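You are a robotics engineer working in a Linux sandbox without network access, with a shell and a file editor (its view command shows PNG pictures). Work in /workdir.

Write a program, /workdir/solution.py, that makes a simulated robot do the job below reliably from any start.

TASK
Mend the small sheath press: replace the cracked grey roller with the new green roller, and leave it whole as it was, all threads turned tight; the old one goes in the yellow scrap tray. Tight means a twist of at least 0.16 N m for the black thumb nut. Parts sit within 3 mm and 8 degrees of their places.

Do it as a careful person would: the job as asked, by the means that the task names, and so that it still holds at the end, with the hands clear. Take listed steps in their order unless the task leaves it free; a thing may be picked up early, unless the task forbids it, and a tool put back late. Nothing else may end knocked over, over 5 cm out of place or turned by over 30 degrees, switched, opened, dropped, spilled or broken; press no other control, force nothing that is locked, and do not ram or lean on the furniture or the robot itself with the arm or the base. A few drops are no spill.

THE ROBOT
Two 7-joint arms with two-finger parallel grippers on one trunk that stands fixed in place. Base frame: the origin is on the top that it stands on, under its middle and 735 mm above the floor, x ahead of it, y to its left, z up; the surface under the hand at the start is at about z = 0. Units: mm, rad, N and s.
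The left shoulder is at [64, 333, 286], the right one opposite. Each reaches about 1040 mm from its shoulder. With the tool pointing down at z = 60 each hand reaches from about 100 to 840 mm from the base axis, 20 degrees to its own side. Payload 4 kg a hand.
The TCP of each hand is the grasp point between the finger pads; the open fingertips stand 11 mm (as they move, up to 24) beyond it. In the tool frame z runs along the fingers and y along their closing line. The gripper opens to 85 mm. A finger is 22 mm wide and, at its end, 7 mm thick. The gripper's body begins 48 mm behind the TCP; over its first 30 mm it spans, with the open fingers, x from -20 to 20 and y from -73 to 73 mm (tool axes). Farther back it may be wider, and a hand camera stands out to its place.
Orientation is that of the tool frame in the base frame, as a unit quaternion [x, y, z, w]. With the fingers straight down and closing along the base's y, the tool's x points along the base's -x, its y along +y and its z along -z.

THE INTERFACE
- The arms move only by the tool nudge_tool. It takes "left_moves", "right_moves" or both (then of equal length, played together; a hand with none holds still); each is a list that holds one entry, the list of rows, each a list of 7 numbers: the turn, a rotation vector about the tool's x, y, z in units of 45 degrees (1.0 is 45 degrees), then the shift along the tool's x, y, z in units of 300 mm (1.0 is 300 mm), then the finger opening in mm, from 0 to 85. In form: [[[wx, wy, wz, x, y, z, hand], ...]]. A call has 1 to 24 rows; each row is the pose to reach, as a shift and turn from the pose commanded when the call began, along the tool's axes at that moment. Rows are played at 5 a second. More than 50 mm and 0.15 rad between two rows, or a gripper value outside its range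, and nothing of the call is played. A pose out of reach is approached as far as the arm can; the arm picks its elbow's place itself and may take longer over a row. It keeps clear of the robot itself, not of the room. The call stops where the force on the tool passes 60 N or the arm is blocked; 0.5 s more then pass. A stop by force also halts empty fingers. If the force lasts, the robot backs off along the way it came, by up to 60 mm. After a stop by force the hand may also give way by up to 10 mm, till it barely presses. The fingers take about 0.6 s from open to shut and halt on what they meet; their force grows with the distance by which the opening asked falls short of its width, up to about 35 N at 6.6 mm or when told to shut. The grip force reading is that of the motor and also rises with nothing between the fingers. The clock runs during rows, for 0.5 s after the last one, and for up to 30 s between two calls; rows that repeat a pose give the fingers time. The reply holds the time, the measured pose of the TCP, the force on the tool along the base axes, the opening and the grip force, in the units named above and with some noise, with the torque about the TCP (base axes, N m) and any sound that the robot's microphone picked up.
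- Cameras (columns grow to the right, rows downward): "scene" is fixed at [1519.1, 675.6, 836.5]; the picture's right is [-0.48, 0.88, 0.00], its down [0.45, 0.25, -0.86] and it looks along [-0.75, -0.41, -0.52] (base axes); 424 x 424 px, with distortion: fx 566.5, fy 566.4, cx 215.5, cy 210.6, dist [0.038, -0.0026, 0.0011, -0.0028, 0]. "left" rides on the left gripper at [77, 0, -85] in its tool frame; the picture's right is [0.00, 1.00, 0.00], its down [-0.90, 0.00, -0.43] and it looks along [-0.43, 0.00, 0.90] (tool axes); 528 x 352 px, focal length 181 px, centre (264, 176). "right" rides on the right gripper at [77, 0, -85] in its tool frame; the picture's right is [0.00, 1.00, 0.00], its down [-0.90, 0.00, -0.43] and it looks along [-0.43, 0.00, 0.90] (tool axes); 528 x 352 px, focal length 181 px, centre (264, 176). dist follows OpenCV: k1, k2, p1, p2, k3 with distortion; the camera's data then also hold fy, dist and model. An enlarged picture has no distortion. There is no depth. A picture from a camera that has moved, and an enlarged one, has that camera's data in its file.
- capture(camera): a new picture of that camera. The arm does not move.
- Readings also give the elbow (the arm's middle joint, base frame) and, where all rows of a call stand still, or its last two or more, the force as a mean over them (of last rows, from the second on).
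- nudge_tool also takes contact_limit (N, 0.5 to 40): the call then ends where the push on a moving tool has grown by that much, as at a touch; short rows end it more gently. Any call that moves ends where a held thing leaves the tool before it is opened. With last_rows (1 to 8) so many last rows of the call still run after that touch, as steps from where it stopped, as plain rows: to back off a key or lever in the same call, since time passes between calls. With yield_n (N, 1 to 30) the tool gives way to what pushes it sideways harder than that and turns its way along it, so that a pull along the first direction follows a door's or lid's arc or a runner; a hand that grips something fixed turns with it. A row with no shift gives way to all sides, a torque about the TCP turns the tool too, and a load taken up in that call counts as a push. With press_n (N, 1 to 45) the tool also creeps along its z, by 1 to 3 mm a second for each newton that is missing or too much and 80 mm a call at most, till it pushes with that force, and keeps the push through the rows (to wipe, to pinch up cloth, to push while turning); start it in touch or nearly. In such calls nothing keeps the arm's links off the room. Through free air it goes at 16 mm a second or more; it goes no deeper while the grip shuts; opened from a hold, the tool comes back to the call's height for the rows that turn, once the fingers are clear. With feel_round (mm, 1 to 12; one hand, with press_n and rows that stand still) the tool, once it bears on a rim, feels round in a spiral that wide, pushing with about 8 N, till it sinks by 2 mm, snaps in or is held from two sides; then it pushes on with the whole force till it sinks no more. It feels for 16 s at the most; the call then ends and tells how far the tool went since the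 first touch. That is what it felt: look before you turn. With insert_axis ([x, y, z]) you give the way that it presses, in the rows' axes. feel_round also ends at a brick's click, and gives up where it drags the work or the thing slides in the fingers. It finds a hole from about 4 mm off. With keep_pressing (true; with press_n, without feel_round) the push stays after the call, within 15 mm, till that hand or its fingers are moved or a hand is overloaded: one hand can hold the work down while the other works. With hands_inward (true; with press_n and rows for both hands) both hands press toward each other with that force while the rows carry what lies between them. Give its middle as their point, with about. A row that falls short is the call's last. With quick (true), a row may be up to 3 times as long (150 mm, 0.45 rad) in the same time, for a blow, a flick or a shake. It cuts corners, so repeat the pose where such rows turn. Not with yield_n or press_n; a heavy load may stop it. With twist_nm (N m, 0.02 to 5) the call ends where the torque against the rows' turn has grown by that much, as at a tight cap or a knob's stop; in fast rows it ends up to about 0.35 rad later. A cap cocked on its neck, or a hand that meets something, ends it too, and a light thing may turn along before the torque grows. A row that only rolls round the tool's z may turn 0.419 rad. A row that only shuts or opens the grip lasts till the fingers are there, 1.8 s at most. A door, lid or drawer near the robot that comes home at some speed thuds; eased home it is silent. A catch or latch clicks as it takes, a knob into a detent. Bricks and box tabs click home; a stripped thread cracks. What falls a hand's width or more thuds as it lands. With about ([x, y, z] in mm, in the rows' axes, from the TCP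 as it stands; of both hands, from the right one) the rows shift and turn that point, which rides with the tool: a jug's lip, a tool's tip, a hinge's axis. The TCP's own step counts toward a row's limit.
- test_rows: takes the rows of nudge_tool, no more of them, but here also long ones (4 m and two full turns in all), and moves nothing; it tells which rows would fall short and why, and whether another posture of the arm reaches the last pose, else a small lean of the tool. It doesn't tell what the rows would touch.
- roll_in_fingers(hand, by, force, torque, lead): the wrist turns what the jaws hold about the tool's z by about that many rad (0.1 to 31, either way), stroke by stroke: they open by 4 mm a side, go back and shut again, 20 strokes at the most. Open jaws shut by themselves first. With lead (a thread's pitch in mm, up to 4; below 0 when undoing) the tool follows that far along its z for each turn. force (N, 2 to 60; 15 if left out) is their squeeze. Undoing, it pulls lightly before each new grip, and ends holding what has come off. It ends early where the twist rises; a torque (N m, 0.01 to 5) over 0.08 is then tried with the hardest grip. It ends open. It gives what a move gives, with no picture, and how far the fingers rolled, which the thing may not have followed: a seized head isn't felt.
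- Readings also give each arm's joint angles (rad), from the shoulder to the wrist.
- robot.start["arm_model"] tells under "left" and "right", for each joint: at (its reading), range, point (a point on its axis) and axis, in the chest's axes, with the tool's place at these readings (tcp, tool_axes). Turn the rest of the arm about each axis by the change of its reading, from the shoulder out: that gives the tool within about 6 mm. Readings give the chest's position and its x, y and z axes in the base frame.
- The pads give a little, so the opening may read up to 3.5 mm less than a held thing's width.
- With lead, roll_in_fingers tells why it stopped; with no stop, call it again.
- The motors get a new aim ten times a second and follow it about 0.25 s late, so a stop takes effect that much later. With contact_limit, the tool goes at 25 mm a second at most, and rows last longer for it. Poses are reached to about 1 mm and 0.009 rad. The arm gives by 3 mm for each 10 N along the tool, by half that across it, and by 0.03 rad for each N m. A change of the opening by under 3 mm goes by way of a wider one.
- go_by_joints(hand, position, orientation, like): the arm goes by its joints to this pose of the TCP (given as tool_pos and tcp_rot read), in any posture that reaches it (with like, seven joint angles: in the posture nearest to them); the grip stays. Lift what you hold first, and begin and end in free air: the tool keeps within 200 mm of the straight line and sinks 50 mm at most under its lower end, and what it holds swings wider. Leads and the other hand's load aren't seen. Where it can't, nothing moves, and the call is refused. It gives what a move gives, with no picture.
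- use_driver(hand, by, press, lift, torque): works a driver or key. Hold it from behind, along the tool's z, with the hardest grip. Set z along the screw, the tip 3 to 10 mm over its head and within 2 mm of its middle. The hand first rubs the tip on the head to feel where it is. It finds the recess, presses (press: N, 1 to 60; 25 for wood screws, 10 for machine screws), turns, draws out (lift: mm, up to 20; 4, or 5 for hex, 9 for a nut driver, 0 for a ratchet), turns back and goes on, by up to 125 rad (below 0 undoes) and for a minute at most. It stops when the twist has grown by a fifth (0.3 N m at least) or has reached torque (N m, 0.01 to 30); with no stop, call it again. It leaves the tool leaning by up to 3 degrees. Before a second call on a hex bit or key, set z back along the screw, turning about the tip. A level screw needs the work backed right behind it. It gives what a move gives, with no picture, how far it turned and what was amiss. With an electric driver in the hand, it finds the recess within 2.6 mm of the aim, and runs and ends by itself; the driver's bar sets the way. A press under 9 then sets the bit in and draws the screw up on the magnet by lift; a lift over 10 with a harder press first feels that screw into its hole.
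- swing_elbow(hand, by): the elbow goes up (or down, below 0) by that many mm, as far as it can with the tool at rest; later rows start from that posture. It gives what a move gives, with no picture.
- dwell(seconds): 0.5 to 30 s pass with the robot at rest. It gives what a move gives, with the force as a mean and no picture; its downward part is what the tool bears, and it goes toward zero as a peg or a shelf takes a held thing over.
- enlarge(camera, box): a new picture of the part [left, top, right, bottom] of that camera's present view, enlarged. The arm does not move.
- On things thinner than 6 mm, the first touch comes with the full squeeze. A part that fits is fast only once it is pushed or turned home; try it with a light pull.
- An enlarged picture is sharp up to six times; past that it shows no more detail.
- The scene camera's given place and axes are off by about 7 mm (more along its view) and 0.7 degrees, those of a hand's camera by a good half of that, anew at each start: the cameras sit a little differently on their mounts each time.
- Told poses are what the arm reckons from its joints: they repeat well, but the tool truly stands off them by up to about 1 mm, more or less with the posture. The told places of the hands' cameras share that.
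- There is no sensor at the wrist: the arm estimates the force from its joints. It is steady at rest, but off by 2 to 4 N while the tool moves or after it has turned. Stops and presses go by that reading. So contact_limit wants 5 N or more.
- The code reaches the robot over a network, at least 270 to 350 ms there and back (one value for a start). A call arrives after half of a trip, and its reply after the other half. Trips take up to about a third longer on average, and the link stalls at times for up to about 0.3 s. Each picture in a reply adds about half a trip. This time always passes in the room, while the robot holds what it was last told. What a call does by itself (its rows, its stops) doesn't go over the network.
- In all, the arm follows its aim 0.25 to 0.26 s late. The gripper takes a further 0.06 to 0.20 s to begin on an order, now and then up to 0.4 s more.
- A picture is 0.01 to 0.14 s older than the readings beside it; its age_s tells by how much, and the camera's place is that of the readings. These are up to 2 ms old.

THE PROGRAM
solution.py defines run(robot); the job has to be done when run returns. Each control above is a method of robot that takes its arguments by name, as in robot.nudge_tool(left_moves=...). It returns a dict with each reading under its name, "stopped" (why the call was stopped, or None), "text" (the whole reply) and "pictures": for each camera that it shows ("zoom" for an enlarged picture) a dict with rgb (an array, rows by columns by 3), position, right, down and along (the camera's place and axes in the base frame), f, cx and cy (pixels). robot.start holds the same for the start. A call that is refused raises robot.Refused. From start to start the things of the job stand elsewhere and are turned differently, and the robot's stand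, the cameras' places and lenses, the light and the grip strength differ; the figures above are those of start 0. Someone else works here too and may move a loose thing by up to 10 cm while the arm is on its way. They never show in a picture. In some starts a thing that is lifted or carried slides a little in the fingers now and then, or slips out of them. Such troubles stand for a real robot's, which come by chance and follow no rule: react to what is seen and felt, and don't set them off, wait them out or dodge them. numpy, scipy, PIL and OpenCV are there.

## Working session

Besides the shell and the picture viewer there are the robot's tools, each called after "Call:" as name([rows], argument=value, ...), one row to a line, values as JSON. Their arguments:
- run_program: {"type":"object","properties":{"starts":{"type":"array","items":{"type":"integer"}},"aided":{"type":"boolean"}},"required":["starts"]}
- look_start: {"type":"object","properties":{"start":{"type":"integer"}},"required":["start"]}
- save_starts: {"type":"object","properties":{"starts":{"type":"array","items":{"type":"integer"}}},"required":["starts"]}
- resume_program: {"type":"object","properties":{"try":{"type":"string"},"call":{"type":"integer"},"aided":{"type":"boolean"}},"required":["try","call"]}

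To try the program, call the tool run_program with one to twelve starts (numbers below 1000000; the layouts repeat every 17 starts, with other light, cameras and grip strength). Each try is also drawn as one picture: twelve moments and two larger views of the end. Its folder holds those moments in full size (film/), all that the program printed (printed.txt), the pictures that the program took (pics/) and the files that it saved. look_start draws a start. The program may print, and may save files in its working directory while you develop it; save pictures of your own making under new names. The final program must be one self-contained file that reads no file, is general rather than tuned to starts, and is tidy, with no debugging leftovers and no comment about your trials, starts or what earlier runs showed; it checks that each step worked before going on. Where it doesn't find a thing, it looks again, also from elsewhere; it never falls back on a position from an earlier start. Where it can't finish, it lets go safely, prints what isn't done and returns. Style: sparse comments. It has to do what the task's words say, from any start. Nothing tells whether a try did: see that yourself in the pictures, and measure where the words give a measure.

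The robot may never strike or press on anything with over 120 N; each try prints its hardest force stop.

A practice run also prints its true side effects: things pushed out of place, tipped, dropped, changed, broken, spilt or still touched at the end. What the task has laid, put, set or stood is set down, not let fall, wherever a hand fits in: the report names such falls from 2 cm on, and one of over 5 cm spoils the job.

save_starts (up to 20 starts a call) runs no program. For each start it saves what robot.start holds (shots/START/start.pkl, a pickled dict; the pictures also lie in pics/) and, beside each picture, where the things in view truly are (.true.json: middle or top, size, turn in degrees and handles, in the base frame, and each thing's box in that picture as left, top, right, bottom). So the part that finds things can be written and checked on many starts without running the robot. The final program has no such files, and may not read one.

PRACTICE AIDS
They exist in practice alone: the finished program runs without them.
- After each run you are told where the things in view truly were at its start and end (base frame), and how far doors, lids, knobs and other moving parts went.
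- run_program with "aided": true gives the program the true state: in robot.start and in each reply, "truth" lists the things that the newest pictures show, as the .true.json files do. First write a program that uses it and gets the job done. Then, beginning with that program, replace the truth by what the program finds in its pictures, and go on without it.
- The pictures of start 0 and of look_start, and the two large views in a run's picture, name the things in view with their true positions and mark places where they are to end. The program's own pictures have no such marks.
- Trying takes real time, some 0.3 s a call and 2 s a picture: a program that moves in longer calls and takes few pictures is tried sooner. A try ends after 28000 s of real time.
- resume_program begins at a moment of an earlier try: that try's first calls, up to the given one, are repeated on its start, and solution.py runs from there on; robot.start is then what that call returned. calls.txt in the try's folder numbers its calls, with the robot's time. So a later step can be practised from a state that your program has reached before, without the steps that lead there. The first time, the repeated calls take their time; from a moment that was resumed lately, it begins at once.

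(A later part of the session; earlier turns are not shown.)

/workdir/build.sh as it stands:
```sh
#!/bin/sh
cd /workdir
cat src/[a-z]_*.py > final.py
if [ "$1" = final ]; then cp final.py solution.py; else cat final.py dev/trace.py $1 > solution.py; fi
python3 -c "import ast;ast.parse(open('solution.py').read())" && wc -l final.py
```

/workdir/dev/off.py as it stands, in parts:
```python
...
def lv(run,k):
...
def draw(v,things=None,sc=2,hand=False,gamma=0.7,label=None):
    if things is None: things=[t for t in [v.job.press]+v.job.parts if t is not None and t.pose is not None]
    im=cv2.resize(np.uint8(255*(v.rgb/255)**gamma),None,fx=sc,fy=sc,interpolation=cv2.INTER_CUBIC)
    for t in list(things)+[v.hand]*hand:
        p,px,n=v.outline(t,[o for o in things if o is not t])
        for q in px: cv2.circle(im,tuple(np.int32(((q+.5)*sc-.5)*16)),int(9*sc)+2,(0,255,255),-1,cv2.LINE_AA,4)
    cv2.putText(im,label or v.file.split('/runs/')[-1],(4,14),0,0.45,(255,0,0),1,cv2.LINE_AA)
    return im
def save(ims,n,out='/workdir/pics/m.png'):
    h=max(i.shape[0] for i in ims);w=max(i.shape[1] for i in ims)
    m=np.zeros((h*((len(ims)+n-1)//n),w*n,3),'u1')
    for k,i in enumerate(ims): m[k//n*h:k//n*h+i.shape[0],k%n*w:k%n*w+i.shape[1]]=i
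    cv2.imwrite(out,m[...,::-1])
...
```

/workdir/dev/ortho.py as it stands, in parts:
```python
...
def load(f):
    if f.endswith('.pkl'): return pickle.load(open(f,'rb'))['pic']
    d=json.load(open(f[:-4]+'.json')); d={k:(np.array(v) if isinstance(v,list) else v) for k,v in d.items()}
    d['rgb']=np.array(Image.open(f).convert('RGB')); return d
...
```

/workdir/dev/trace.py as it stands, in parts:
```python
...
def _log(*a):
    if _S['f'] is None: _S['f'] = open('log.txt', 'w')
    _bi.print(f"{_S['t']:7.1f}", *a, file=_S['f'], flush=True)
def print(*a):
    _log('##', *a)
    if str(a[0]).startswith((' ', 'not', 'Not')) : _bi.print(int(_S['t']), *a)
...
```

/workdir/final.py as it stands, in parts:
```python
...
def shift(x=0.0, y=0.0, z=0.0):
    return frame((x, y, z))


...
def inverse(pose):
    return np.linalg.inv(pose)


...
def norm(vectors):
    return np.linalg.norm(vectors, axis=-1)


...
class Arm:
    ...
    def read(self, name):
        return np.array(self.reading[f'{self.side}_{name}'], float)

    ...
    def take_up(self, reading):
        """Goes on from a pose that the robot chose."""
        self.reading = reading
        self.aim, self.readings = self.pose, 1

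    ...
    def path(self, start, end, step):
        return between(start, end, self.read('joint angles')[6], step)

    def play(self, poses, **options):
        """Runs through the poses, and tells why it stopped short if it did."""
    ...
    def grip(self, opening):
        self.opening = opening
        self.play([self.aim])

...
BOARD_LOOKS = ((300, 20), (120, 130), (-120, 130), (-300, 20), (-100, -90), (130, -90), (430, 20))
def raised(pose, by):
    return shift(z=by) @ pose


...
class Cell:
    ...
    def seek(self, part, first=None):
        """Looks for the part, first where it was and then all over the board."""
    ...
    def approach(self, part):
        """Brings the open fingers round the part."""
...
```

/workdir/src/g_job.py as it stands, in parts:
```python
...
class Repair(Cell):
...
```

```bash
cd /workdir && for r in 014_start0 014_start14 014_start2 014_start9 015_start0 015_start14 015_start2 015_start9 015_start7; do echo == $r; grep ' hold ' runs/$r/log.txt | sed 's/   */ /g; s/\[ /[/g' | awk '{printf "%s %s%s z%s p%s; ", int($1), substr($4,1,1), substr($5,1,3), $9, $11} END {print ""}'; done
```

```text
== 014_start0
277 nnut z-20.9 p-0.3; 288 nnut z-20.8 p-0.3; 519 fnut z-19.5 p-0.2; 528 fnut z-19.4 p-0.3; 548 tbar z-19.8 p0.3; 554 tbar z-20.5 p0.5; 573 nblo z-38.2 p0.3; 580 nblo z-38.2 p-0.7; 600 fblo z-37.7 p-0.7; 605 fblo z-37.6 p-0.7; 632 grol z-14.2 p0.1; 640 grol z-14. p0.2; 664 grol z-17. p9.5; 
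== 014_start14
280 nnut z-18.1 p-0.; 291 nnut z-17.9 p0.1; 522 fnut z-19.5 p-0.8; 533 fnut z-19.4 p-0.8; 553 tbar z-21.4 p0.2; 560 tbar z-22.8 p0.6; 579 nblo z-39.4 p0.4; 586 nblo z-39.1 p-0.2; 606 fblo z-37.6 p-0.7; 612 fblo z-37.7 p-0.6; 639 grol z-14.2 p-0.1; 652 grol z-13.6 p0.6; 684 grol z-18.6 p14.5; 
== 014_start2
280 nnut z-20. p-0.6; 290 nnut z-20. p-0.5; 522 fnut z-19.9 p0.2; 532 fnut z-19.8 p0.1; 541 fnut z-25.9 p-0.2; 561 tbar z-21.1 p0.3; 567 tbar z-21.9 p0.8; 586 nblo z-39.5 p0.5; 593 nblo z-39.2 p-0.5; 613 fblo z-37.5 p-0.3; 619 fblo z-37.7 p-0.4; 645 grol z-14.6 p-0.1; 653 grol z-14.4 p-0.; 679 grol z-21. p29.5; 
== 014_start9
279 nnut z-22.6 p-0.5; 290 nnut z-22.6 p-0.5; 522 fnut z-20.4 p-0.3; 532 fnut z-20.3 p-0.4; 550 tbar z-20. p0.9; 556 tbar z-21.8 p0.7; 574 nblo z-39.5 p-0.1; 581 nblo z-39.1 p-0.2; 600 fblo z-37.7 p-0.4; 605 fblo z-37.6 p-0.5; 632 grol z-14.2 p-0.1; 645 grol z-14.3 p0.4; 
== 015_start0
275 nnut z-19.3 p-0.3; 286 nnut z-19.3 p-0.1; 517 fnut z-19.4 p0.3; 526 fnut z-19.2 p0.4; 546 tbar z-20.3 p0.7; 552 tbar z-20.7 p0.7; 572 nblo z-39.2 p0.2; 578 nblo z-39. p-0.5; 597 fblo z-38.6 p-0.4; 603 fblo z-38.5 p-0.3; 629 grol z-15.2 p0.1; 637 grol z-14.9 p0.2; 672 grol z-13.5 p19.3; 678 grol z-13. p19.5; 736 grol z-14.4 p-0.; 739 grol z-14.3 p-0.2; 762 nblo z-37.3 p-0.4; 767 nblo z-38.3 p-1.; 803 fblo z-37.6 p-0.3; 808 fblo z-37.9 p-0.6; 831 tbar z-21.8 p0.2; 835 tbar z-20.7 p0.5; 860 nnut z-17.4 p-0.2; 865 nnut z-17.1 p-0.3; 899 nnut z-17.3 p-0.3; 917 nnut z-18.5 p0.; 921 nnut z-18.4 p0.; 957 nnut z-17.9 p2.; 975 nnut z-18.7 p-0.; 979 nnut z-18.7 p0.2; 1013 nnut z-18.9 p0.1; 1032 nnut z-18.7 p0.1; 1036 nnut z-18.6 p0.3; 1073 nnut z-18.6 p-0.2; 
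== 015_start14
277 nnut z-18.4 p-0.6; 287 nnut z-18.4 p-0.3; 518 fnut z-18. p-0.3; 528 fnut z-17.8 p-0.3; 547 tbar z-20.6 p-0.2; 553 tbar z-21.6 p-0.1; 573 nblo z-38.3 p0.6; 580 nblo z-38. p0.1; 600 fblo z-36.7 p-0.1; 606 fblo z-36.6 p-0.; 633 grol z-14.2 p-0.2; 641 grol z-13.7 p0.4; 668 grol z-21.1 p14.4; 674 grol z-20.6 p14.2; 700 nblo z-39.1 p-0.5; 705 nblo z-39.7 p-0.6; 733 fblo z-38.5 p0.1; 737 fblo z-38.8 p-1.; 783 fblo z-37.4 p10.9; 789 fblo z-37.5 p9.5; 807 fblo z-38.5 p10.1; 812 fblo z-38.6 p9.; 858 fblo z-37.5 p15.; 877 fblo z-37.6 p10.3; 881 fblo z-37.7 p10.2; 900 fblo z-38. p10.6; 905 fblo z-38.1 p9.4; 932 fblo z-38.7 p10.5; 934 fblo z-38.7 p9.1; 962 fblo z-37.2 p10.6; 969 fblo z-37.3 p10.; 987 fblo z-37.7 p10.1; 991 fblo z-37.8 p9.; 1010 fblo z-37.3 p10.5; 1013 fblo z-37.3 p9.5; 1032 fblo z-38. p10.2; 1036 fblo z-38.1 p9.; 1068 fblo z-38.7 p8.7; 1069 fblo z-38.7 p8.5; 1104 fblo z-38.1 p13.; 1123 fblo z-38.8 p10.3; 1128 fblo z-39.1 p9.1; 
== 015_start2
277 nnut z-20.4 p-0.; 522 fnut z-19.6 p-0.4; 531 fnut z-19.5 p-0.5; 551 tbar z-20.3 p0.2; 557 tbar z-20.8 p0.6; 577 nblo z-38.8 p0.3; 583 nblo z-38.5 p-0.6; 603 fblo z-38. p-0.5; 610 fblo z-38. p-0.5; 
== 015_start9
274 nnut z-20.3 p-0.2; 285 nnut z-20.2 p-0.; 517 fnut z-20.8 p0.2; 527 fnut z-20.7 p0.4; 546 tbar z-19.4 p0.9; 552 tbar z-21.4 p0.8; 570 nblo z-38.4 p-0.5; 577 nblo z-38.2 p-0.4; 596 fblo z-37.9 p-0.3; 602 fblo z-37.8 p-0.1; 629 grol z-16.5 p-0.; 637 grol z-16.4 p0.3; 665 grol z-24. p44.4; 694 grol z-13.4 p29.3; 702 grol z-14.8 p16.4; 711 grol z-14.9 p16.2; 
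== 015_start7
280 nnut z-18.9 p-0.2; 290 nnut z-18.8 p-0.1; 522 fnut z-18.5 p0.4; 531 fnut z-18.3 p0.5; 552 tbar z-20.6 p0.5; 558 tbar z-21.9 p0.7; 578 nblo z-38.8 p0.1; 584 nblo z-38.3 p0.2; 606 fblo z-37.9 p-0.3; 611 fblo z-37.7 p-0.3; 640 grol z-14.4 p0.3; 648 grol z-14.1 p0.4; 675 grol z-13.3 p0.1; 680 grol z-12.9 p-0.1; 706 nblo z-38.1 p-0.2; 711 nblo z-38.8 p-0.4; 765 fblo z-38.4 p0.8; 769 fblo z-38.5 p-0.6; 805 tbar z-21. p0.6; 809 tbar z-19.5 p0.7; 831 nnut z-18.5 p0.3; 836 nnut z-18.4 p0.2; 872 nnut z-18.6 p0.2; 890 nnut z-18.3 p0.; 895 nnut z-18.2 p-0.1; 932 nnut z-17.8 p-0.2; 950 nnut z-20.2 p0.3; 955 nnut z-20. p0.2; 991 nnut z-19.7 p1.; 1009 nnut z-17.9 p-0.3; 1013 nnut z-17.5 p0.3; 1049 nnut z-17.7 p0.2; 1068 nnut z-18.5 p0.2; 1073 nnut z-18.4 p0.2; 
```

```bash
cd /workdir && sed 's/   */ /g; s/\[ /[/g; s/ F \[[^]]*\]//' runs/015_start8/log.txt | cut -c1-170 | sed -n 1,56p; python3 -c "
import pickle;d=pickle.load(open('shots/0/start.pkl','rb'));print(d['arm_model']['left'])"
```

```text
 2.3 1 nudge 0 [309.1 214.7 425. 180. 0. -0. ] w 85.1 q [0.9 0.4 1.7 2.6] 
 11.4 2 go_by 0 [559.7 200.2 380.5 0.1 -14.8 0.2] w 85.1 q [0.7 0.6 1.3 -0.1] 
 12.8 3 nudge 1 [559.6 200.2 380.5 0.1 -14.8 0.2] w 45.3 q [0.7 0.6 1.3 -0.1] 
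 14.0 4 nudge 1 [559.6 200.2 380.5 0.1 -14.8 0.2] w 45.3 q [0.7 0.6 1.3 -0.1] 
 16.6 7 nudge 1 [559.6 200.2 380.4 0.1 -14.8 0.2] w 85.1 q [0.7 0.6 1.3 -0.1] 
 17.7 8 nudge 1 [559.6 200.2 380.4 0.1 -14.8 0.2] w 85.1 q [0.7 0.6 1.3 -0.1] 
 17.7 find_press True 0.84 [580.4 178.5 12.4 -0.2 -0. 0. ] 5.1
 28.8 13 nudge 12 [581. 178.4 292.1 89.8 0.2 -0.1] w 85.1 q [0.7 0.8 1.5 -1.5] 
 34.7 15 nudge 22 [580.9 178.5 291.9 -75.5 -0. 0.2] w 85.1 q [0.3 0.1 1.5 1.1] 
 36.0 16 nudge 2 [580.9 178.2 291.7 -90.4 0.1 0.2] w 85.1 q [0.3 0.1 1.4 1.3] 
 40.0 18 nudge 12 [580.5 178.1 292.5 -0.1 -0. -0.2] w 85.1 q [0.5 0.4 1.5 -0.1] 
 42.1 20 nudge 3 [695.6 178.2 247. -0.2 0.1 -0.1] w 85.1 q [0.3 0.4 1.7 -0.1] 
 45.0 22 nudge 6 [464.4 178.9 247.4 -0.3 -0.2 -0.2] w 85.1 q [0.7 0.5 1.2 -0.2] 
 45.0 press [580. 178.2 11.9 -0. -0. -0. ] mount [2.3 -0.4 -3.3 -0.3 0.4 0.1] [192.9 180. 146.4]
 45.0 ## finding the green roller
 50.7 24 nudge 9 [830.9 205.8 194.9 -0.1 -14.7 -2.8] w 85.1 q [0.2 0.4 1.5 -0.1] 
 50.7 track 26 green roller 0.82 [900. 226.8 31. 36.7 -0.4 -0. ] true [900.0, 227.0, 32.0] -143.0 tilt 0 err [-0. -0.2 -1. ]
 50.7 scan green roller True 1.9
 50.7 ## finding the scrap tray
 58.2 27 nudge 15 [279.7 198.9 201.4 -0.1 -0.1 0.2] w 85.1 q [0.9 0.3 0.9 -0.5] 
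 58.2 track 29 scrap tray 0.78 [264.9 168.8 12.6 -0.1 0.1 -0.2] true [265.0, 168.0, 27.0] -180.0 tilt 0 err [-0.1 0.9 0.6]
 58.2 scan scrap tray True 3.3
 58.2 ## undoing the near nut
 58.2 plan [0. 0. 0.] [0. 0. 18.5 0. 0. -0. ] 46 0.0
 65.2 30 nudge 5 [464.3 177. 260.4 -0. -0.1 0.2] w 46.5 q [0.7 0.5 1.2 -0.2] 
 65.2 track 31 near nut 0.9 [465.1 178.3 182.6 -0. 0.1 -0.3] true [465.0, 179.0, 182.0] -180.0 tilt 0 err [0.1 -0.7 0.6]
 67.8 32 nudge 1 [465.2 178. 236. -0. -0.2 0.2] w 46.5 q [0.7 0.5 1.1 -0.2] 
 70.5 33 nudge 9 {'contact_limit': 10} [465.7 177.6 201. -0. -0.1 0.2] w 46.5 q [0.7 0.4 1. -0.2] 
 140.7 34 roll_ 0 {'by': -31, 'lead': -1.25, 'force': 30} [465.2 178.5 204.5 -160. 0.3 0.3] w 44.9 q [1.2 1.5 1.4 -3.1] fingers rolled: -12.933 strokes: 6
 146.0 35 nudge 22 [465.3 178.8 204.7 30.6 -0.1 0.1] w 44.9 q [0.9 0.7 1.1 -0.6] 
 147.7 36 nudge 4 [465.2 178.4 204.7 -0.1 0. 0.2] w 44.9 q [0.8 0.6 1.1 -0.1] 
 210.0 37 roll_ 0 {'by': -31, 'lead': -1.25, 'force': 30} [464.5 178.4 207.1 -160.4 -0.2 0.5] w 43.9 q [1.2 1.5 1.4 -3.1] fingers rolled: -12.915 strokes: 5
 215.3 38 nudge 22 [465.5 178.4 207.1 30.3 -0. 0.1] w 43.9 q [0.8 0.7 1.1 -0.6] 
 217.0 39 nudge 4 [465.4 178.3 207.4 -0.5 0. 0.2] w 43.9 q [0.8 0.6 1.1 -0.1] 
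 277.2 40 roll_ 0 {'by': -31, 'lead': -1.25, 'force': 30} [465. 179.1 214.2 -160.3 0.2 0.4] w 29.2 q [1.2 1.6 1.4 -3. ] it has come off its thread and is still held finge
 278.7 41 nudge 3 {'contact_limit': 12} [464.8 179. 224.5 -160.3 0.2 0.4] w 29.2 q [1.2 1.6 1.5 -3. ] 
 278.7 hold 42 near nut 0.9 [0.1 0.1 -19.4 -0. -0. -0.1] true [465.0, 179.0, 205.0] -119.0 tilt 0 err [-0.3 -0.5 -0.1]
 278.7 spot [-275. 155. 8.] 0.0
 284.9 43 nudge 22 [329.6 308.9 222.3 30.9 -0.1 0.1] w 29.2 q [1.2 1.2 1. -0.6] 
 287.9 44 nudge 9 [304.7 332.4 99.4 0.2 0.1 0.2] w 29.2 q [2.3 2.2 0.5 -0.6] 
 287.9 spot [-275. 155. 8.] 0.0
 289.8 46 nudge 2 [304.1 333.2 59.1 -0.1 -0.2 -0.1] w 29.2 q [2.5 2.5 0.4 -0.8] 
 289.8 hold 47 near nut 0.89 [0. 0.1 -19.4 -0. 0.2 -0.2] true [304.0, 333.0, 40.0] 41.0 tilt 1 err [0.7 0.5 0.1]
 291.6 48 nudge 1 [305.2 333.3 46.9 -0.1 -0.3 -0.1] w 29.2 q [2.6 2.6 0.3 -0.9] 
 293.3 49 nudge 4 {'contact_limit': 8} [305.3 332.6 39.9 -0.2 -0.3 0.1] w 29.2 q [2.6 2.6 0.3 -1.1] 
 295.0 50 nudge 1 [305.3 332.4 39.8 -0.2 -0.3 -0.1] w 41.2 q [2.6 2.6 0.3 -1.1] 
 297.0 51 nudge 6 {'contact_limit': 15} [305.4 333. 62.8 -0.2 0. 0.2] w 41.2 q [2.5 2.4 0.4 -0.9] 
 298.3 52 nudge 1 [305.3 332.9 97.8 -0.1 -0.1 0.2] w 41.2 q [2.3 2.2 0.6 -0.7] 
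 298.3 track 53 near nut 0.9 [305.8 332.3 20.6 -0.2 -0.1 0.1] true [305.0, 332.0, 20.0] 41.0 tilt 0 err [0.8 0.3 0.6]
 298.3 ## undoing the far nut
 298.3 plan [0. 0. 0.] [0. 0. 18.5 0. 0. -0. ] 46 0.0
 303.4 54 nudge 11 [686.4 181.8 257.5 -0.1 0. 0.1] w 46.0 q [3.1 1.7 1.9 -0.6] left hand out of reach, approached as far as the arm can: row 11 (row 11: joint 1 at its en
 303.4 ## a move was stopped (out of reach)
 303.4 plan [0. 0. 0.] [0. 0. 18.5 0. 0. -0. ] 46 0.0
 304.5 55 nudge 1 [686.4 181.7 257.6 -0.1 0. 0.1] w 46.0 q [3.1 1.7 1.9 -0.6] left hand out of reach, approached as far as the arm can: row 1 (row 1: joint 1 at its end (
 304.5 ## a move was stopped (out of reach)
{'at': [0.89448, -0.1035, 0.4009, 1.47707, 0.04102, 1.75824, 2.65377], 'range': [[-3.05433, 3.05433], [-2.19911, 2.19911], [-3.05433, 3.05433], [0.03491, 2.53073], [-3.05433, 3.05433], [-2.04204, 2.04204], [-3.05433, 3.05433]], 'point': [[60.0, 330.0, -128.3], [64.2, 333.4, 0.0], [55.6, 354.3, 209.3], [38.9, 365.7, 418.8], [216.7, 264.1, 458.2], [308.6, 215.2, 478.1], [308.7, 214.9, 310.7]], 'axis': [[0.0, 0.0, -1.0], [0.7799, 0.626, 0.0], [-0.0647, 0.0806, 0.9946], [0.4751, 0.879, -0.0403], [0.8676, -0.4603, 0.1879], [0.4687, 0.8834, -0.0001], [0.0014, -0.0008, -1.0]], 'slides': [False, False, False, False, False, False, False], 'tcp': [308.9, 214.8, 168.6], 'tool_axes': [[-1.0, 0.0001, -0.0014], [0.0001, 1.0, -0.0008], [0.0014, -0.0008, -1.0]]}
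```

```bash
cd /workdir && for r in 015_start7 015_start0 015_start9 015_start14; do echo; echo == $r; grep -o '^ *[0-9.]* .* q \[[^]]*\]' runs/$r/log.txt | sed 's/   */ /g; s/\[ /[/g' | awk 'NR%5==0' | sed 's/.* q \[//; s/\]//' | awk '{printf "%s,%s,%s ", $1,$2,$4}'; done
```

```text
== 015_start7
0.7,0.5,-0.2 0.5,0.4,-0.1 0.7,0.4,-0.2 0.8,0.6,-0.1 1.2,1.6,-3. 0.5,0.7,1.2 0.5,0.9,0. 0.2,0.,-0.2 -0.,0.,0. -0.,0.,0. 0.3,-0.,-0.3 -0.,0.,0. 0.3,-0.,-0.3 0.1,0.1,-0. 0.3,0.,-0.2 0.1,0.,-0. 0.1,0.,-0. 0.3,-0.,-0.3 0.7,0.,-2.2 0.7,0.1,-2.2 0.1,0.1,-0.7 0.3,-0.,-0.3 -0.,-0.,-0. 0.3,-0.1,-0.4 0.3,-0.1,-0.4 0.3,-0.1,-0.4 0.3,-0.1,-0.4 -0.,-0.,-0. 0.2,-0.,-0.3 0.2,-0.,-0.3 -0.,-0.,-0. 0.3,-0.,-0.3 -0.,0.,0. 0.3,-0.1,-0.4 0.3,-0.1,-0.4 0.3,-0.1,-0.4 -0.,0.,0.1 -0.,0.,0. -0.,0.,0. 0.3,-0.1,-0.4 0.3,-0.1,-0.4 0.,0.,-0. 0.,0.,-0. -0.,0.,0. 0.3,-0.1,-0.4 0.3,-0.1,-0.4 0.3,-0.1,-0.4 -0.,0.,0.1 -0.,0.,0. 0.3,-0.1,-0.4 0.3,-0.1,-0.4 0.3,-0.1,-0.4 0.,0.,-0. -0.,0.,0. 0.3,-0.1,-0.4 0.3,-0.1,-0.4 0.3,-0.1,-0.4 
== 015_start0
0.7,0.6,-0.1 0.5,0.4,-0.1 0.7,0.5,-0.2 0.8,0.6,-0.1 1.2,1.6,-3. 0.5,0.7,1.2 0.5,0.9,0. 0.2,0.,-0.2 0.,0.,-0. -0.,0.,-0. 0.3,-0.,-0.3 -0.,0.,0. 0.3,-0.,-0.3 0.1,0.,-0. 0.3,0.,-0.2 0.,0.,0. 0.,0.,0. 0.3,-0.,-0.3 0.7,0.,-2.2 0.7,0.1,-2.2 0.1,-0.2,-0.1 0.3,-0.,-0.6 0.3,-0.,-0.6 0.3,-0.,-0.6 0.4,0.,-0.6 0.2,-0.1,-0.3 0.2,-0.1,-0.3 -0.1,-0.1,-0.1 0.2,-0.2,-0.4 0.2,-0.2,-0.4 0.2,-0.2,-0.4 -0.,-0.1,-0.1 0.2,-0.1,-0.3 0.2,-0.1,-0.3 -0.,-0.1,-0. 0.2,-0.1,-0.3 -0.,-0.,-0. 0.3,-0.2,-0.4 0.3,-0.2,-0.4 0.3,-0.2,-0.4 0.,0.,-0.1 -0.,-0.,-0. 0.2,-0.2,-0.4 0.2,-0.2,-0.4 0.2,-0.2,-0.4 -0.1,-0.1,-0.4 -0.3,-0.3,-0.3 -0.,-0.6,-0.6 -0.,-0.5,-0.6 -0.,-0.6,-0.6 -0.1,-0.1,-0.4 -0.2,-0.3,-0.3 -0.,-0.5,-0.6 -0.,-0.5,-0.6 -0.,-0.5,-0.6 -0.2,-0.2,-0.3 -0.3,-0.4,-0.2 
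== 015_start9
0.7,0.5,-0.1 0.5,0.4,-0.1 0.6,0.4,-0.2 0.8,0.6,-0.1 1.2,1.6,-3. 0.4,0.6,1.1 0.4,0.8,0. 0.2,0.1,-0.2 0.,0.1,0.1 0.,0.1,0.1 0.3,0.1,-0.2 0.,0.1,0.1 0.3,0.,-0.3 0.1,0.1,0. 0.3,0.1,-0.2 0.1,0.1,0. 0.1,0.1,0. 0.3,0.1,-0.2 0.7,0.1,-2.1 0.8,0.2,-2.2 0.1,-0.1,0. 0.,0.,-0.1 0.1,-0.1,0.1 0.,0.,-0. 0.,0.,-0. -0.,0.,0. 
== 015_start14
0.7,0.6,-0.2 0.5,0.4,-0.1 0.7,0.5,-0.2 0.8,0.6,-0.1 1.2,1.6,-3. 0.4,0.5,1.1 0.4,0.8,-0. 0.2,0.,-0.2 -0.,0.,0. 0.,0.,-0. 0.3,-0.,-0.3 -0.,0.,0. 0.3,-0.,-0.3 0.1,0.1,-0. 0.3,0.,-0.2 0.,0.,0. 0.,0.,0. 0.3,-0.,-0.3 0.5,-0.2,0.5 0.2,-0.5,0.9 0.1,-0.2,1.3 0.4,0.1,-0.4 0.1,0.1,0.1 0.3,0.,-0.3 0.3,0.,-0.3 0.,0.,0. 0.3,0.1,-0.2 0.3,0.1,-0.2 0.3,0.1,-0.2 0.3,0.1,-0.2 0.,0.,0.1 0.,0.,0.1 0.,0.,0. 0.3,0.1,-0.3 0.3,0.1,-0.2 0.3,0.1,-0.2 0.,0.,0.1 0.,0.,0.1 0.,0.,0.1 0.,0.,0.1 0.,0.,0.1 0.3,0.1,-0.2 0.3,0.1,-0.2 0.2,0.,-0.2 0.3,0.1,-0.2 0.3,0.1,-0.2 0.3,0.1,-0.2 0.,0.,0.1 0.,0.1,0.1 0.,0.1,0.1 0.,0.,0.1 0.,0.,0.1 0.,0.,0.1 0.,0.1,0.1 0.3,0.1,-0.2 0.3,0.1,-0.2 0.3,0.1,-0.2 0.3,0.1,-0.2 0.3,0.1,-0.3 0.3,0.1,-0.3 0.1,0.1,0. 0.1,0.1,0.1 0.3,0.1,-0.2 0.3,0.1,-0.2 0.3,0.1,-0.2 0.3,0.1,-0.2 
```

```bash
cd /workdir && grep -E '^ *(694|697|700)\.' runs/015_start9/log.txt | sed 's/   */ /g' | cut -c1-500; grep -n ' 54 nudge' runs/015_start8/log.txt | cut -c100-600; grep -h "blocked" runs/*/log.txt | cut -c1-200 | head; W=200 ./lg 014_start9 640 720
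```

```text
 694.2 178 nudge 8 {'contact_limit': 12} [936. 208. 77.8 -8.7 -29.9 -3.6] F [0.9, 2.2, -5.3] w 40.0 q [ 0.1 -0.1 1.1 0.1] 
 694.2 hold 180 green roller 0.8 [ -0.5 0.1 -13.4 -0.1 29.3 -0.1] true [942.0, 205.0, 67.0] 169.0 tilt 17 err [ 0.1 1.3 -1.4]
 697.5 181 nudge 20 [886. 214. 77.8 -8.4 -20.6 -4.1] F [1.1, -0.6, -6.1] w 40.0 q [ 0.1 -0.1 1.2 0.1] stopped in row 7 (left hand): the arm was blocked; the commanded pose is now the measured one stops so far: 1
 697.5 ## a move was stopped (stopped in row 7 (left hand): the arm was blocked; the commanded pose is now the measured one)
 697.5 spot [245. 145. 20.] 0.0
 700.3 182 nudge 8 [806.5 324.2 120.5 0.3 -30.9 -0.1] F [1.2, 0.8, -3.4] w 40.0 q [ 0. 0. 0.5 -0. ] stops so far: 1
 700.3 spot [225. 125. 20.] 0.2
1.7  1.9 -0.6]  left hand out of reach, approached as far as the arm can: row 11 (row 11: joint 1 at its end (1 is at the shoulder); short by 10.0 mm and 0.0 rad)
  694.6   164 nudge 6 {'contact_limit': 20} [931.2 186.3 107.1 -85.2 -13.2  27.5] F [0.5, -0.1, -3.9] w 40.2 q [ 0.1 -0.   1.2  1.3] stopped in row 6 (left hand): the arm was blocked; the commanded po
  687.2   168 nudge 8 {'contact_limit': 12} [919.2 136.8  64.4   5.9 -27.1  -9.2] F [0.2, 1.1, -2.2] w 40.0 q [ 0.2  0.5  1.1 -0.3] stopped in row 8 (left hand): the arm was blocked; the commanded pos
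  690.8   169 nudge 11 {'contact_limit': 20} [919.8 137.2  70.7   5.9 -27.   -9.5] F [0.7, -0.3, -2.5] w 40.0 q [ 0.2  0.7  1.2 -0.3] stopped in row 11 (left hand): the arm was blocked; the commanded 
  694.2   170 nudge 10 {'contact_limit': 25} [923.5 136.   84.1   6.  -28.1  -9.5] F [-0.4, -0.3, -3.7] w 40.0 q [ 0.2  1.   1.1 -0.3] stopped in row 10 (left hand): the arm was blocked; the commanded
  697.2   171 nudge 8 {'contact_limit': 12} [915.  138.1  86.6   5.9 -26.5  -8.8] F [0.2, -0.2, -3.6] w 40.0 q [ 0.2  1.1  1.2 -0.3] stopped in row 8 (left hand): the arm was blocked; the commanded po
  706.0   174 nudge 8 {'contact_limit': 20} [916.  137.8 116.3   5.7 -27.4  -9.3] F [0.3, -0.1, -2.6] w 40.0 q [ 0.2  1.4  1.2 -0.3] stopped in row 6 (left hand): the arm was blocked; the commanded po
  697.5   181 nudge 20  [886.  214.   77.8  -8.4 -20.6  -4.1] F [1.1, -0.6, -6.1] w 40.0 q [ 0.1 -0.1  1.2  0.1] stopped in row 7 (left hand): the arm was blocked; the commanded pose is now the measur
  697.5 ##   a move was stopped (stopped in row 7 (left hand): the arm was blocked; the commanded pose is now the measured one)
 644.4 142 nudge 22 [265.1 169. 77. 75.6 0.1 0.2] F [2.0, 0.7, -2.6] w 40.0 
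 645.6 143 nudge 2 [265.1 169.1 69.8 90.3 0.2 0.2] F [2.5, -1.8, -3.6] w 40.0 
 645.6 hold 145 grey roller 0.83 [-0.4 0.1 -14.3 -0.3 0.4 -0.1] true [265.0, 168.0, 55.0] -90.0 tilt 7 err [-0.2 0.7 0.9]
 651.9 146 nudge 22 [265.5 168.9 58.7 -74.6 -0.2 -0.4] F [2.0, -1.4, -3.8] w 40.0 
 653.1 147 nudge 2 [265.6 168.8 58. -89.2 -0.3 -0.3] F [2.9, -1.6, -4.0] w 40.0 
 655.1 148 nudge 4 {'cl': 8} [265.4 168.1 50.1 -89.4 -0.1 -0.2] F [-0.3, 2.2, -1.3] w 40.0 CONTACT
 656.3 149 nudge 1 [265.5 168.1 50.2 -89.4 -0.1 -0.2] F [0.3, 2.8, 1.1] w 52.9 
 657.9 150 nudge 4 {'cl': 15} [265.4 168.8 70.3 -89.4 -0.1 -0.2] F [-3.6, -2.0, 0.6] w 52.9 
 658.9 151 nudge 1 [265.5 168.4 105.2 -89.4 -0.1 -0.1] F [-1.8, -1.1, 0.2] w 52.9 
 658.9 track 152 grey roller 0.85 [265.2 168.2 36.3 -89.5 -0.1 -0.3] true [265.0, 168.0, 36.0] 90.0 tilt 7 err [0.2 0.2 0.3]
 661.0 153 nudge 3 [265.2 168.6 195.1 -89.4 -0.1 -0.2] F [-2.0, -0.8, 0.3] w 52.9 
 661.0 track 154 scrap tray 0.77 [264.9 169.3 11.5 0.1 0.1 0.4] true [265.0, 169.0, 27.0] 180.0 tilt 0 err [-0. 0.2 -0.5]
 661.0 ## fitting the green roller
 661.0 plan [180. 0. -9.] [-9. 0. 10.7 -0. -40. -0.] 56 0.0
 666.9 155 nudge 20 [932. 213.4 72.4 -2.8 -39.5 -11.6] F [-3.1, -2.3, -1.8] w 55.9 
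 666.9 track 156 green roller 0.04 [974.3 196.8 20.3 169.7 -1.2 0.] true [1137.0, 139.0, 20.0] -128.0 tilt 73 err [-162.7 57.8 0.3]
 669.2 157 nudge 3 [889.3 209.4 180.6 1.6 -26.8 -4.6] F [-4.6, 0.5, 0.2] w 84.7 
 669.2 track 159 green roller 0.81 [1137.4 141.1 19.1 52.3 0.1 0.] true [1137.0, 139.0, 20.0] -128.0 tilt 73 err [0.4 2.1 -0.9]
 669.2 scan green roller True 1.6
 669.2 ## the green roller cannot be gripped where it lies
 669.2 ## the green roller cannot be gripped where it lies
 669.2 ## the green roller cannot be gripped where it lies
 669.2 ## the green roller cannot be gripped where it lies
 669.2 ## the green roller cannot be gripped where it lies
 669.2 ## not done: fitting the green roller
```

```bash
cd /workdir && python3 - <<'E'
import pickle,glob
for run in sorted(glob.glob('/workdir/runs/01[45]*')):
  out=[]
  for f in sorted(glob.glob(f'{run}/v*.pkl')):
    d=pickle.load(open(f,'rb'))
    for t in d['truth']:
        if 'block' in t['name'] and 130<t['centre'][2]<145 and t['tilt']>5: out.append((f[-8:-4],t['centre'][0],t['tilt']))
  print(run[-12:],out[:8])
E
```

```text
s/014_start0 []
/014_start14 []
s/014_start2 []
s/014_start9 []
s/015_start0 [('0259', 658.0, 6), ('0259', 503.0, 6), ('0260', 658.0, 6), ('0260', 503.0, 6), ('0261', 658.0, 6), ('0261', 503.0, 6), ('0268', 658.0, 6), ('0268', 503.0, 6)]
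/015_start14 [('0217', 661.0, 12), ('0219', 661.0, 12), ('0308', 661.0, 12), ('0310', 661.0, 11), ('0328', 661.0, 12), ('0330', 661.0, 12), ('0400', 659.0, 6), ('0400', 503.0, 6)]
s/015_start2 []
s/015_start7 []
s/015_start8 []
s/015_start9 []
```

```bash
cd /workdir && cat > dev/exp1.py <<'E'
def _exp(self):
    arm=self.arm; r=self.robot
    def st(tag):
        p=arm.pose; w=p[:3,3]-arm.links[2]*p[:3,2]
        _log('EXP',tag,'q',np.round(arm.read('joint angles'),2).tolist(),'elbow',arm.read('elbow'),'dist',round(norm(w-arm.shoulder),1),'err',(p-arm.aim)[:3,3])
    _log(arm.links)
    st('ready')
    arm.take_up(r.swing_elbow(hand='left',by=200)); st('swung')
    self.seek(self.new,BOARD_LOOKS[0])
    self.approach(self.new); st('at'); arm.grip(0); st('grip')
    home=arm.aim
    for k in range(3):
        arm.play([raised(home,12*(k+1))]*3); st('up')
    arm.play([raised(home,5)]*3); st('down')
    goal=shift(-60,0,40)@home
    _log(r.test_rows(left_moves=[[[0,0,0,*((inverse(arm.aim)@goal)[:3,3]/300),0]]])['text'])
    arm.play(arm.path(arm.aim,goal,10)); st('in slow')
    arm.play(arm.path(arm.aim,raised(home,20),10)); st('back slow')
    arm.play(arm.path(arm.aim,shift(-160,0,60)@home,30)); st('in fast')
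    arm.play(arm.path(arm.aim,raised(home,20),30)); st('back fast')
    arm.play(arm.path(arm.aim,shift(-160,0,60)@home,15)); st('in mid')
    arm.take_up(r.swing_elbow(hand='left',by=-100)); st('swung down')
    arm.take_up(r.swing_elbow(hand='left',by=300)); st('swung up')
    arm.play(arm.path(arm.aim,shift(-110,0,12)@home,15)); arm.grip(60); arm.play([raised(arm.aim,40)])
Repair.steps=lambda s: [('exp',_exp,s)]
E
./build.sh dev/exp1.py
```

```text
1252 final.py
```

Call:
run_program(starts=[9], aided=true)

```text
start 9: the program ran to its end; ended at 102 s after 50 calls; force stops 0; side effects: none; picture: runs/017_start9/film.png
truly, at the start (base frame, mm): green roller middle [973.0, 195.0, 31.0], turned 170.0 degrees; brass bearing block middle [658.0, 179.0, 139.0], turned -180.0 degrees; red rubber spring middle [658.0, 179.0, 154.0], turned -180.0 degrees; brass bearing block middle [502.0, 179.0, 139.0], turned -180.0 degrees; red rubber spring middle [502.0, 179.0, 154.0], turned 180.0 degrees; top bar middle [580.0, 179.0, 169.0], turned -180.0 degrees; black thumb nut middle [695.0, 179.0, 182.0], turned -180.0 degrees; black thumb nut middle [465.0, 179.0, 182.0], turned -180.0 degrees; cracked grey roller middle [580.0, 178.0, 108.0], turned -180.0 degrees; mangle scrap top [265.0, 169.0, 16.0], turned -180.0 degrees; yellow scrap tray middle [265.0, 168.0, 27.0], turned -180.0 degrees
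truly, at the end (base frame, mm): green roller middle [916.0, 216.0, 32.0], turned 179.0 degrees; brass bearing block middle [658.0, 179.0, 138.0], turned 180.0 degrees; red rubber spring middle [657.0, 180.0, 153.0], turned 180.0 degrees; brass bearing block middle [502.0, 179.0, 138.0], turned -180.0 degrees; red rubber spring middle [502.0, 181.0, 153.0], turned -180.0 degrees; top bar middle [580.0, 179.0, 168.0], turned 180.0 degrees; black thumb nut middle [695.0, 178.0, 182.0], turned -179.0 degrees; black thumb nut middle [465.0, 178.0, 182.0], turned 180.0 degrees; cracked grey roller middle [580.0, 178.0, 108.0], turned 180.0 degrees; mangle scrap top [265.0, 169.0, 16.0], turned -180.0 degrees; small sheath press crank middle [566.0, 177.0, 67.0], turned to 37.4 degrees (shut 0.0, open 360.0); small sheath press middle [580.0, 191.0, 98.0], turned 180.0 degrees; iron weight middle [1045.0, 30.0, 23.0], turned 0.0 degrees; repair work board middle [565.0, 211.0, 17.0], turned 180.0 degrees; sheath press leaflet middle [640.0, -89.0, 133.0], turned 176.0 degrees
truly, parts that move: small sheath press crank turns from 0 (shut) to 360 (open) degrees: 8.7 at the start, 8.7 to 37.4 on the way, 37.4 at the end
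```

```bash
cd /workdir && W=260 ./lg 017_start9 44 400
```

```text
 47.8 24 swing 0 {'by': 200} [464.3 178.6 245.5 0.2 0. -0.] F [-6.2, -0.8, 2.0] w 85.1 left hand out of reach, approached as far as the arm can: row 1
 47.8 EXP swung elbow [182. 241. 678.8] dist 505.1 err [0. 0. 0.]
 50.8 25 nudge 9 [831.2 207.5 195.5 0.7 -14.7 -2.4] F [-5.4, 0.1, 3.1] w 85.1 
 50.8 track 27 green roller 0.78 [974.5 196. 27.2 170.4 -8.9 -0.] true [973.0, 195.0, 31.0] 170.0 tilt 10 err [1.5 1. -3.8]
 50.8 scan green roller True 2.1
 50.8 plan [180. 0. 3.] [-9.9 0. 9.9 -0. -45. -0.] 56 0.0
 55.5 28 nudge 5 [945.9 199.4 92.5 -12.3 -36.1 3.8] F [-4.7, -1.2, 0.5] w 56.2 
 55.5 track 29 green roller 0.79 [973.9 196.2 29.1 170.4 -9.7 -0.] true [973.0, 195.0, 31.0] 170.0 tilt 10 err [0.9 1.2 -1.9]
 55.5 plan [180. 0. -3.] [-24.9 0. 9.9 -0. -45. -0.] 56 0.0
 57.4 30 nudge 1 [931.9 204.6 96.8 -6.9 -35.3 -3.6] F [-4.5, 0.0, 2.1] w 56.2 
 57.4 track 31 green roller 0.79 [973.7 196.2 29.6 170.4 -9.7 -0.] true [973.0, 195.0, 31.0] 170.0 tilt 10 err [0.7 1.2 -1.4]
 59.6 32 nudge 1 [932.4 205.5 75.2 -6.9 -35.6 -3.6] F [-6.4, -0.5, 0.2] w 56.2 
 62.2 33 nudge 9 {'cl': 10} [951.2 201.1 43.2 -7.1 -35.2 -3.4] F [1.6, 1.4, 0.9] w 56.2 
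 62.2 EXP at elbow [469. 263. 358.] dist 717.1 err [-0. 0.6 -0.4]
 64.2 34 nudge 1 [950.9 200.6 44. -7.1 -35.3 -3.4] F [1.8, 0.7, 2.1] w 40.0 
 64.2 EXP grip elbow [469. 262. 358.9] dist 716.4 err [-0.3 0.1 0.4]
 66.5 35 nudge 3 [952.6 201. 61.1 -7.1 -35.3 -3.4] F [-0.1, -0.8, -2.3] w 40.0 
 66.5 EXP up elbow [468.1 264.1 363.1] dist 718.5 err [1.4 0.5 5.5]
 68.8 36 nudge 3 [952.1 200.7 70.3 -7.1 -34.9 -3.4] F [0.9, 1.2, -2.4] w 40.0 
 68.8 EXP up elbow [467.9 265. 365.1] dist 720.6 err [0.9 0.2 2.7]
 70.2 37 nudge 3 [949.2 201.4 72.5 -7.1 -34.2 -3.5] F [-0.8, 1.1, -3.0] w 40.0 
 70.2 EXP up elbow [468. 266. 365.9] dist 720.6 err [-2. 0.9 -7.1]
 72.8 38 nudge 3 [951.2 200.5 50.1 -6.8 -35.3 -3.8] F [-0.3, 1.9, -3.0] w 40.0 
 72.8 EXP down elbow [469. 263.8 361.] dist 716.8 err [-0. 0. 1.5]
 72.8 every row is in reach
 76.1 40 nudge 7 [891.2 200.5 82.9 -6.8 -35.2 -3.8] F [0.1, 1.1, -2.5] w 40.0 
 76.1 EXP in slow elbow [431. 247.2 465.9] dist 659.4 err [-0. 0. -0.7]
 79.2 41 nudge 7 [950.8 201.2 65.3 -6.8 -35. -3.8] F [2.2, 2.2, -4.5] w 40.0 
 79.2 EXP back slow elbow [467.1 262.9 367.8] dist 718.4 err [-0.4 0.7 1.7]
 81.4 42 nudge 6 [792.1 200.9 108.5 -6.7 -35. -4.] F [0.7, 1.1, -2.1] w 40.0 
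 81.4 EXP in fast elbow [373.1 260. 558.1] dist 565.6 err [0.9 0.4 4.9]
 84.0 43 nudge 6 [953.2 201. 76.2 -6.8 -35.3 -3.8] F [3.0, 1.6, 0.5] w 0.0 stopped in row 6 (left hand): the held thing left the tool; the commanded pose is now the measured one
 84.0 EXP back fast elbow [467.8 264.9 367.9] dist 719.8 err [0. 0. 0.]
 87.1 44 nudge 11 [792.9 201.7 105.7 -6.6 -35.2 -4.2] F [4.8, 0.0, -1.7] w 0.0 
 87.1 EXP in mid elbow [375. 261.1 556.] dist 564.7 err [1.7 1.2 2.1]
 90.5 45 swing 0 {'by': -100} [791.3 202.1 106. -6.7 -35. -4.3] F [2.1, 1.9, 3.6] w 0.0 
 90.5 EXP swung down elbow [362.1 92.9 459.] dist 564.3 err [0. 0. 0.]
 93.4 46 swing 0 {'by': 300} [791.4 202.1 105.1 -6.7 -34.9 -4.3] F [3.3, 3.3, -0.3] w 0.0 left hand out of reach, approached as far as the arm can: row 1
 93.4 EXP swung up elbow [371. 231.1 550.9] dist 564.8 err [0. 0. 0.]
 95.2 47 nudge 5 [843.9 194.9 75. -7.6 -36.7 -2.9] F [-8.8, -1.0, 22.5] w 0.0 
 98.5 48 nudge 1 [841.6 195.3 71. -7.3 -35.9 -2.8] F [0.9, 0.1, -0.3] w 59.9 
 99.7 49 nudge 1 [839.7 198.8 90.3 -7.2 -35.6 -3.] F [0.8, 0.5, 0.8] w 59.9 
 101.8 50 nudge 6 [838.2 197.7 286.3 -7.3 -35.5 -2.8] F [1.6, 0.7, -2.3] w 59.9 
```

```bash
cd /workdir && grep -E 'EXP|^ *[0-9.]+ \(' runs/017_start9/log.txt | cut -c1-200; grep swing runs/017_start9/log.txt | cut -c90-420; head -c 1500 runs/017_start9/calls.txt | tail -c 700; grep -l blocked runs/*/log.txt
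```

```text
   43.9 (np.float64(420.7945935964482), np.float64(314.4073472423951), np.float64(309.5000161550884))
   43.9 EXP ready q [0.67, 0.36, 0.44, 1.65, -0.16, 1.17, -0.2] elbow [180.9 240.9 678.9] dist 505.0 err [-0.1 -0.1  0. ]
   47.8 EXP swung q [0.67, 0.36, 0.44, 1.65, -0.16, 1.17, -0.2] elbow [182.  241.  678.8] dist 505.1 err [0. 0. 0.]
   62.2 EXP at q [0.18, 1.39, 0.34, 0.39, -0.48, 0.77, 0.17] elbow [469. 263. 358.] dist 717.1 err [-0.   0.6 -0.4]
   64.2 EXP grip q [0.18, 1.39, 0.34, 0.4, -0.48, 0.77, 0.17] elbow [469.  262.  358.9] dist 716.4 err [-0.3  0.1  0.4]
   66.5 EXP up q [0.18, 1.38, 0.34, 0.36, -0.48, 0.81, 0.15] elbow [468.1 264.1 363.1] dist 718.5 err [1.4 0.5 5.5]
   68.8 EXP up q [0.17, 1.38, 0.35, 0.34, -0.47, 0.85, 0.14] elbow [467.9 265.  365.1] dist 720.6 err [0.9 0.2 2.7]
   70.2 EXP up q [0.17, 1.37, 0.35, 0.33, -0.47, 0.87, 0.13] elbow [468.  266.  365.9] dist 720.6 err [-2.   0.9 -7.1]
   72.8 EXP down q [0.17, 1.39, 0.32, 0.39, -0.48, 0.78, 0.17] elbow [469.  263.8 361. ] dist 716.8 err [-0.   0.   1.5]
   76.1 EXP in slow q [0.23, 1.12, 0.28, 0.9, -0.54, 0.56, 0.33] elbow [431.  247.2 465.9] dist 659.4 err [-0.   0.  -0.7]
   79.2 EXP back slow q [0.18, 1.37, 0.36, 0.37, -0.5, 0.82, 0.16] elbow [467.1 262.9 367.8] dist 718.4 err [-0.4  0.7  1.7]
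   81.4 EXP in fast q [0.24, 0.87, 0.16, 1.39, -0.53, 0.31, 0.43] elbow [373.1 260.  558.1] dist 565.6 err [0.9 0.4 4.9]
   84.0 EXP back fast q [0.17, 1.37, 0.36, 0.34, -0.5, 0.84, 0.15] elbow [467.8 264.9 367.9] dist 719.8 err [0. 0. 0.]
   87.1 EXP in mid q [0.23, 0.87, 0.15, 1.39, -0.54, 0.3, 0.44] elbow [375.  261.1 556. ] dist 564.7 err [1.7 1.2 2.1]
   90.5 EXP swung down q [0.69, 1.13, 1.15, 1.41, -1.61, 0.89, 0.96] elbow [362.1  92.9 459. ] dist 564.3 err [0. 0. 0.]
   93.4 EXP swung up q [0.32, 0.88, 0.33, 1.39, -0.85, 0.38, 0.67] elbow [371.  231.1 550.9] dist 564.8 err [0. 0. 0.]
] w 85.1 q [ 0.7  0.4  1.2 -0.2]  left hand out of reach, approached as far as the arm can: row 1
 w 0.0 q [0.7 1.1 0.9 1. ] 
 w 0.0 q [0.3 0.3 0.4 0.7]  left hand out of reach, approached as far as the arm can: row 1
e_tool
17 35.7 s enlarge
18 39.1 s nudge_tool
19 39.4 s enlarge
20 41.1 s nudge_tool
21 41.4 s enlarge
22 43.9 s nudge_tool
23 44.2 s enlarge
24 47.8 s swing_elbow
25 50.8 s nudge_tool
26 51.1 s enlarge
27 53.1 s enlarge
28 55.5 s nudge_tool
29 55.9 s enlarge
30 57.4 s nudge_tool
31 57.8 s enlarge
32 59.6 s nudge_tool
33 62.2 s nudge_tool
34 64.2 s nudge_tool
35 66.5 s nudge_tool
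36 68.8 s nudge_tool
37 70.2 s nudge_tool
38 72.8 s nudge_tool
39 73.0 s test_rows
40 76.1 s nudge_tool
41 79.2 s nudge_tool
42 81.4 s nudge_tool
43 84.0 s nudge_tool
44 87.1 s nudge_tool
45 90.5 s swing_elbow
46 93.4 s swing_elbow
47 95.2 s nudge_tool
48 98.5 s nudge_tool
49 99.7 s nudge_tool
50 101.8 s nudge_tool
runs/014_start14/log.txt
runs/014_start2/log.txt
runs/015_start9/log.txt
```

```bash
cd /workdir && python3 vv.py 015_start2 51 52 54 153 -p; cat vv.py
```

```text
import sys
exec(open('/workdir/dev/off.py').read())
a=sys.argv[1:]
plain='-p' in a
a=[x for x in a if x!='-p']
ims=[]
for x in a:
    if not x.isdigit() or len(x)==3 and x is a[0]: run=x; continue
    v=lv(run,int(x)); ims.append(draw(v,[] if plain else None,sc=1 if len(a)>5 else 1.5))
save(ims,3 if len(a)>5 else 2)Traceback (most recent call last):
  File "/workdir/vv.py", line 9, in <module>
    v=lv(run,int(x)); ims.append(draw(v,[] if plain else None,sc=1 if len(a)>5 else 1.5))
  File "<string>", line 5, in lv
IndexError: list index out of range
```

View /workdir/pics/m.png

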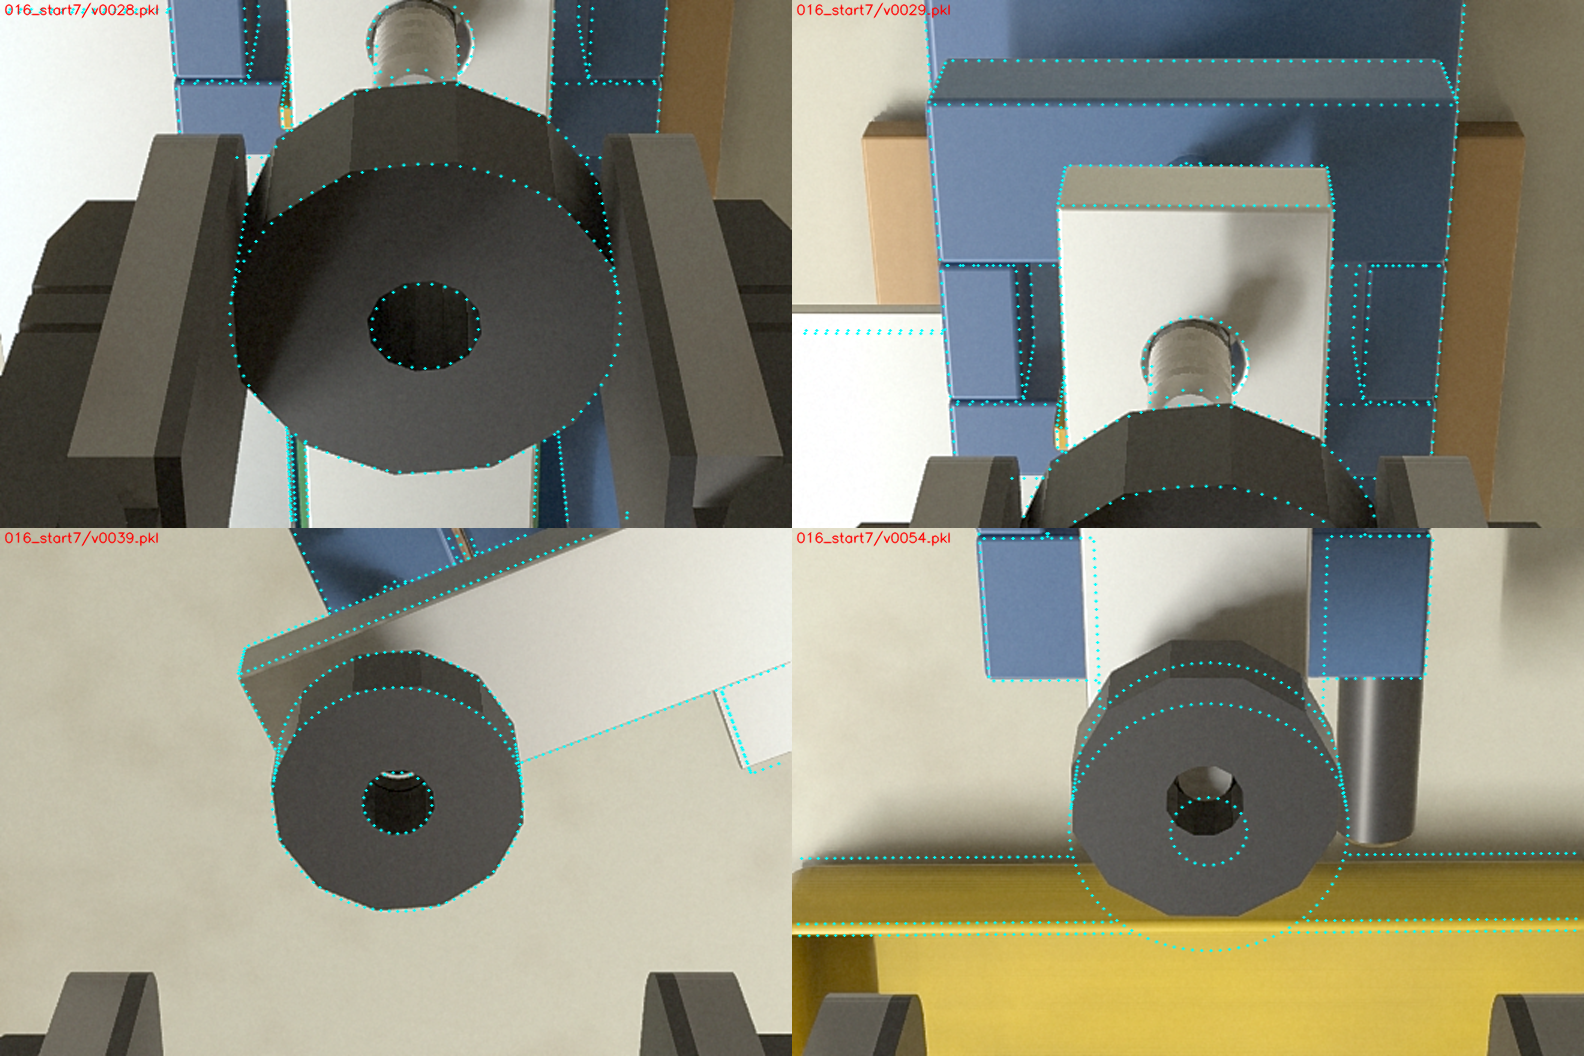

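```bash
cd /workdir && python3 - <<'E'
exec(open('/workdir/dev/off.py').read())
ims=[draw(lv('015_start2',k),[],sc=1) for k in (51,52,54)]+[draw(lv('015_start7',k),[],sc=1) for k in (178,200,173)]
save(ims,3)
E
```

```text
(no output)
```

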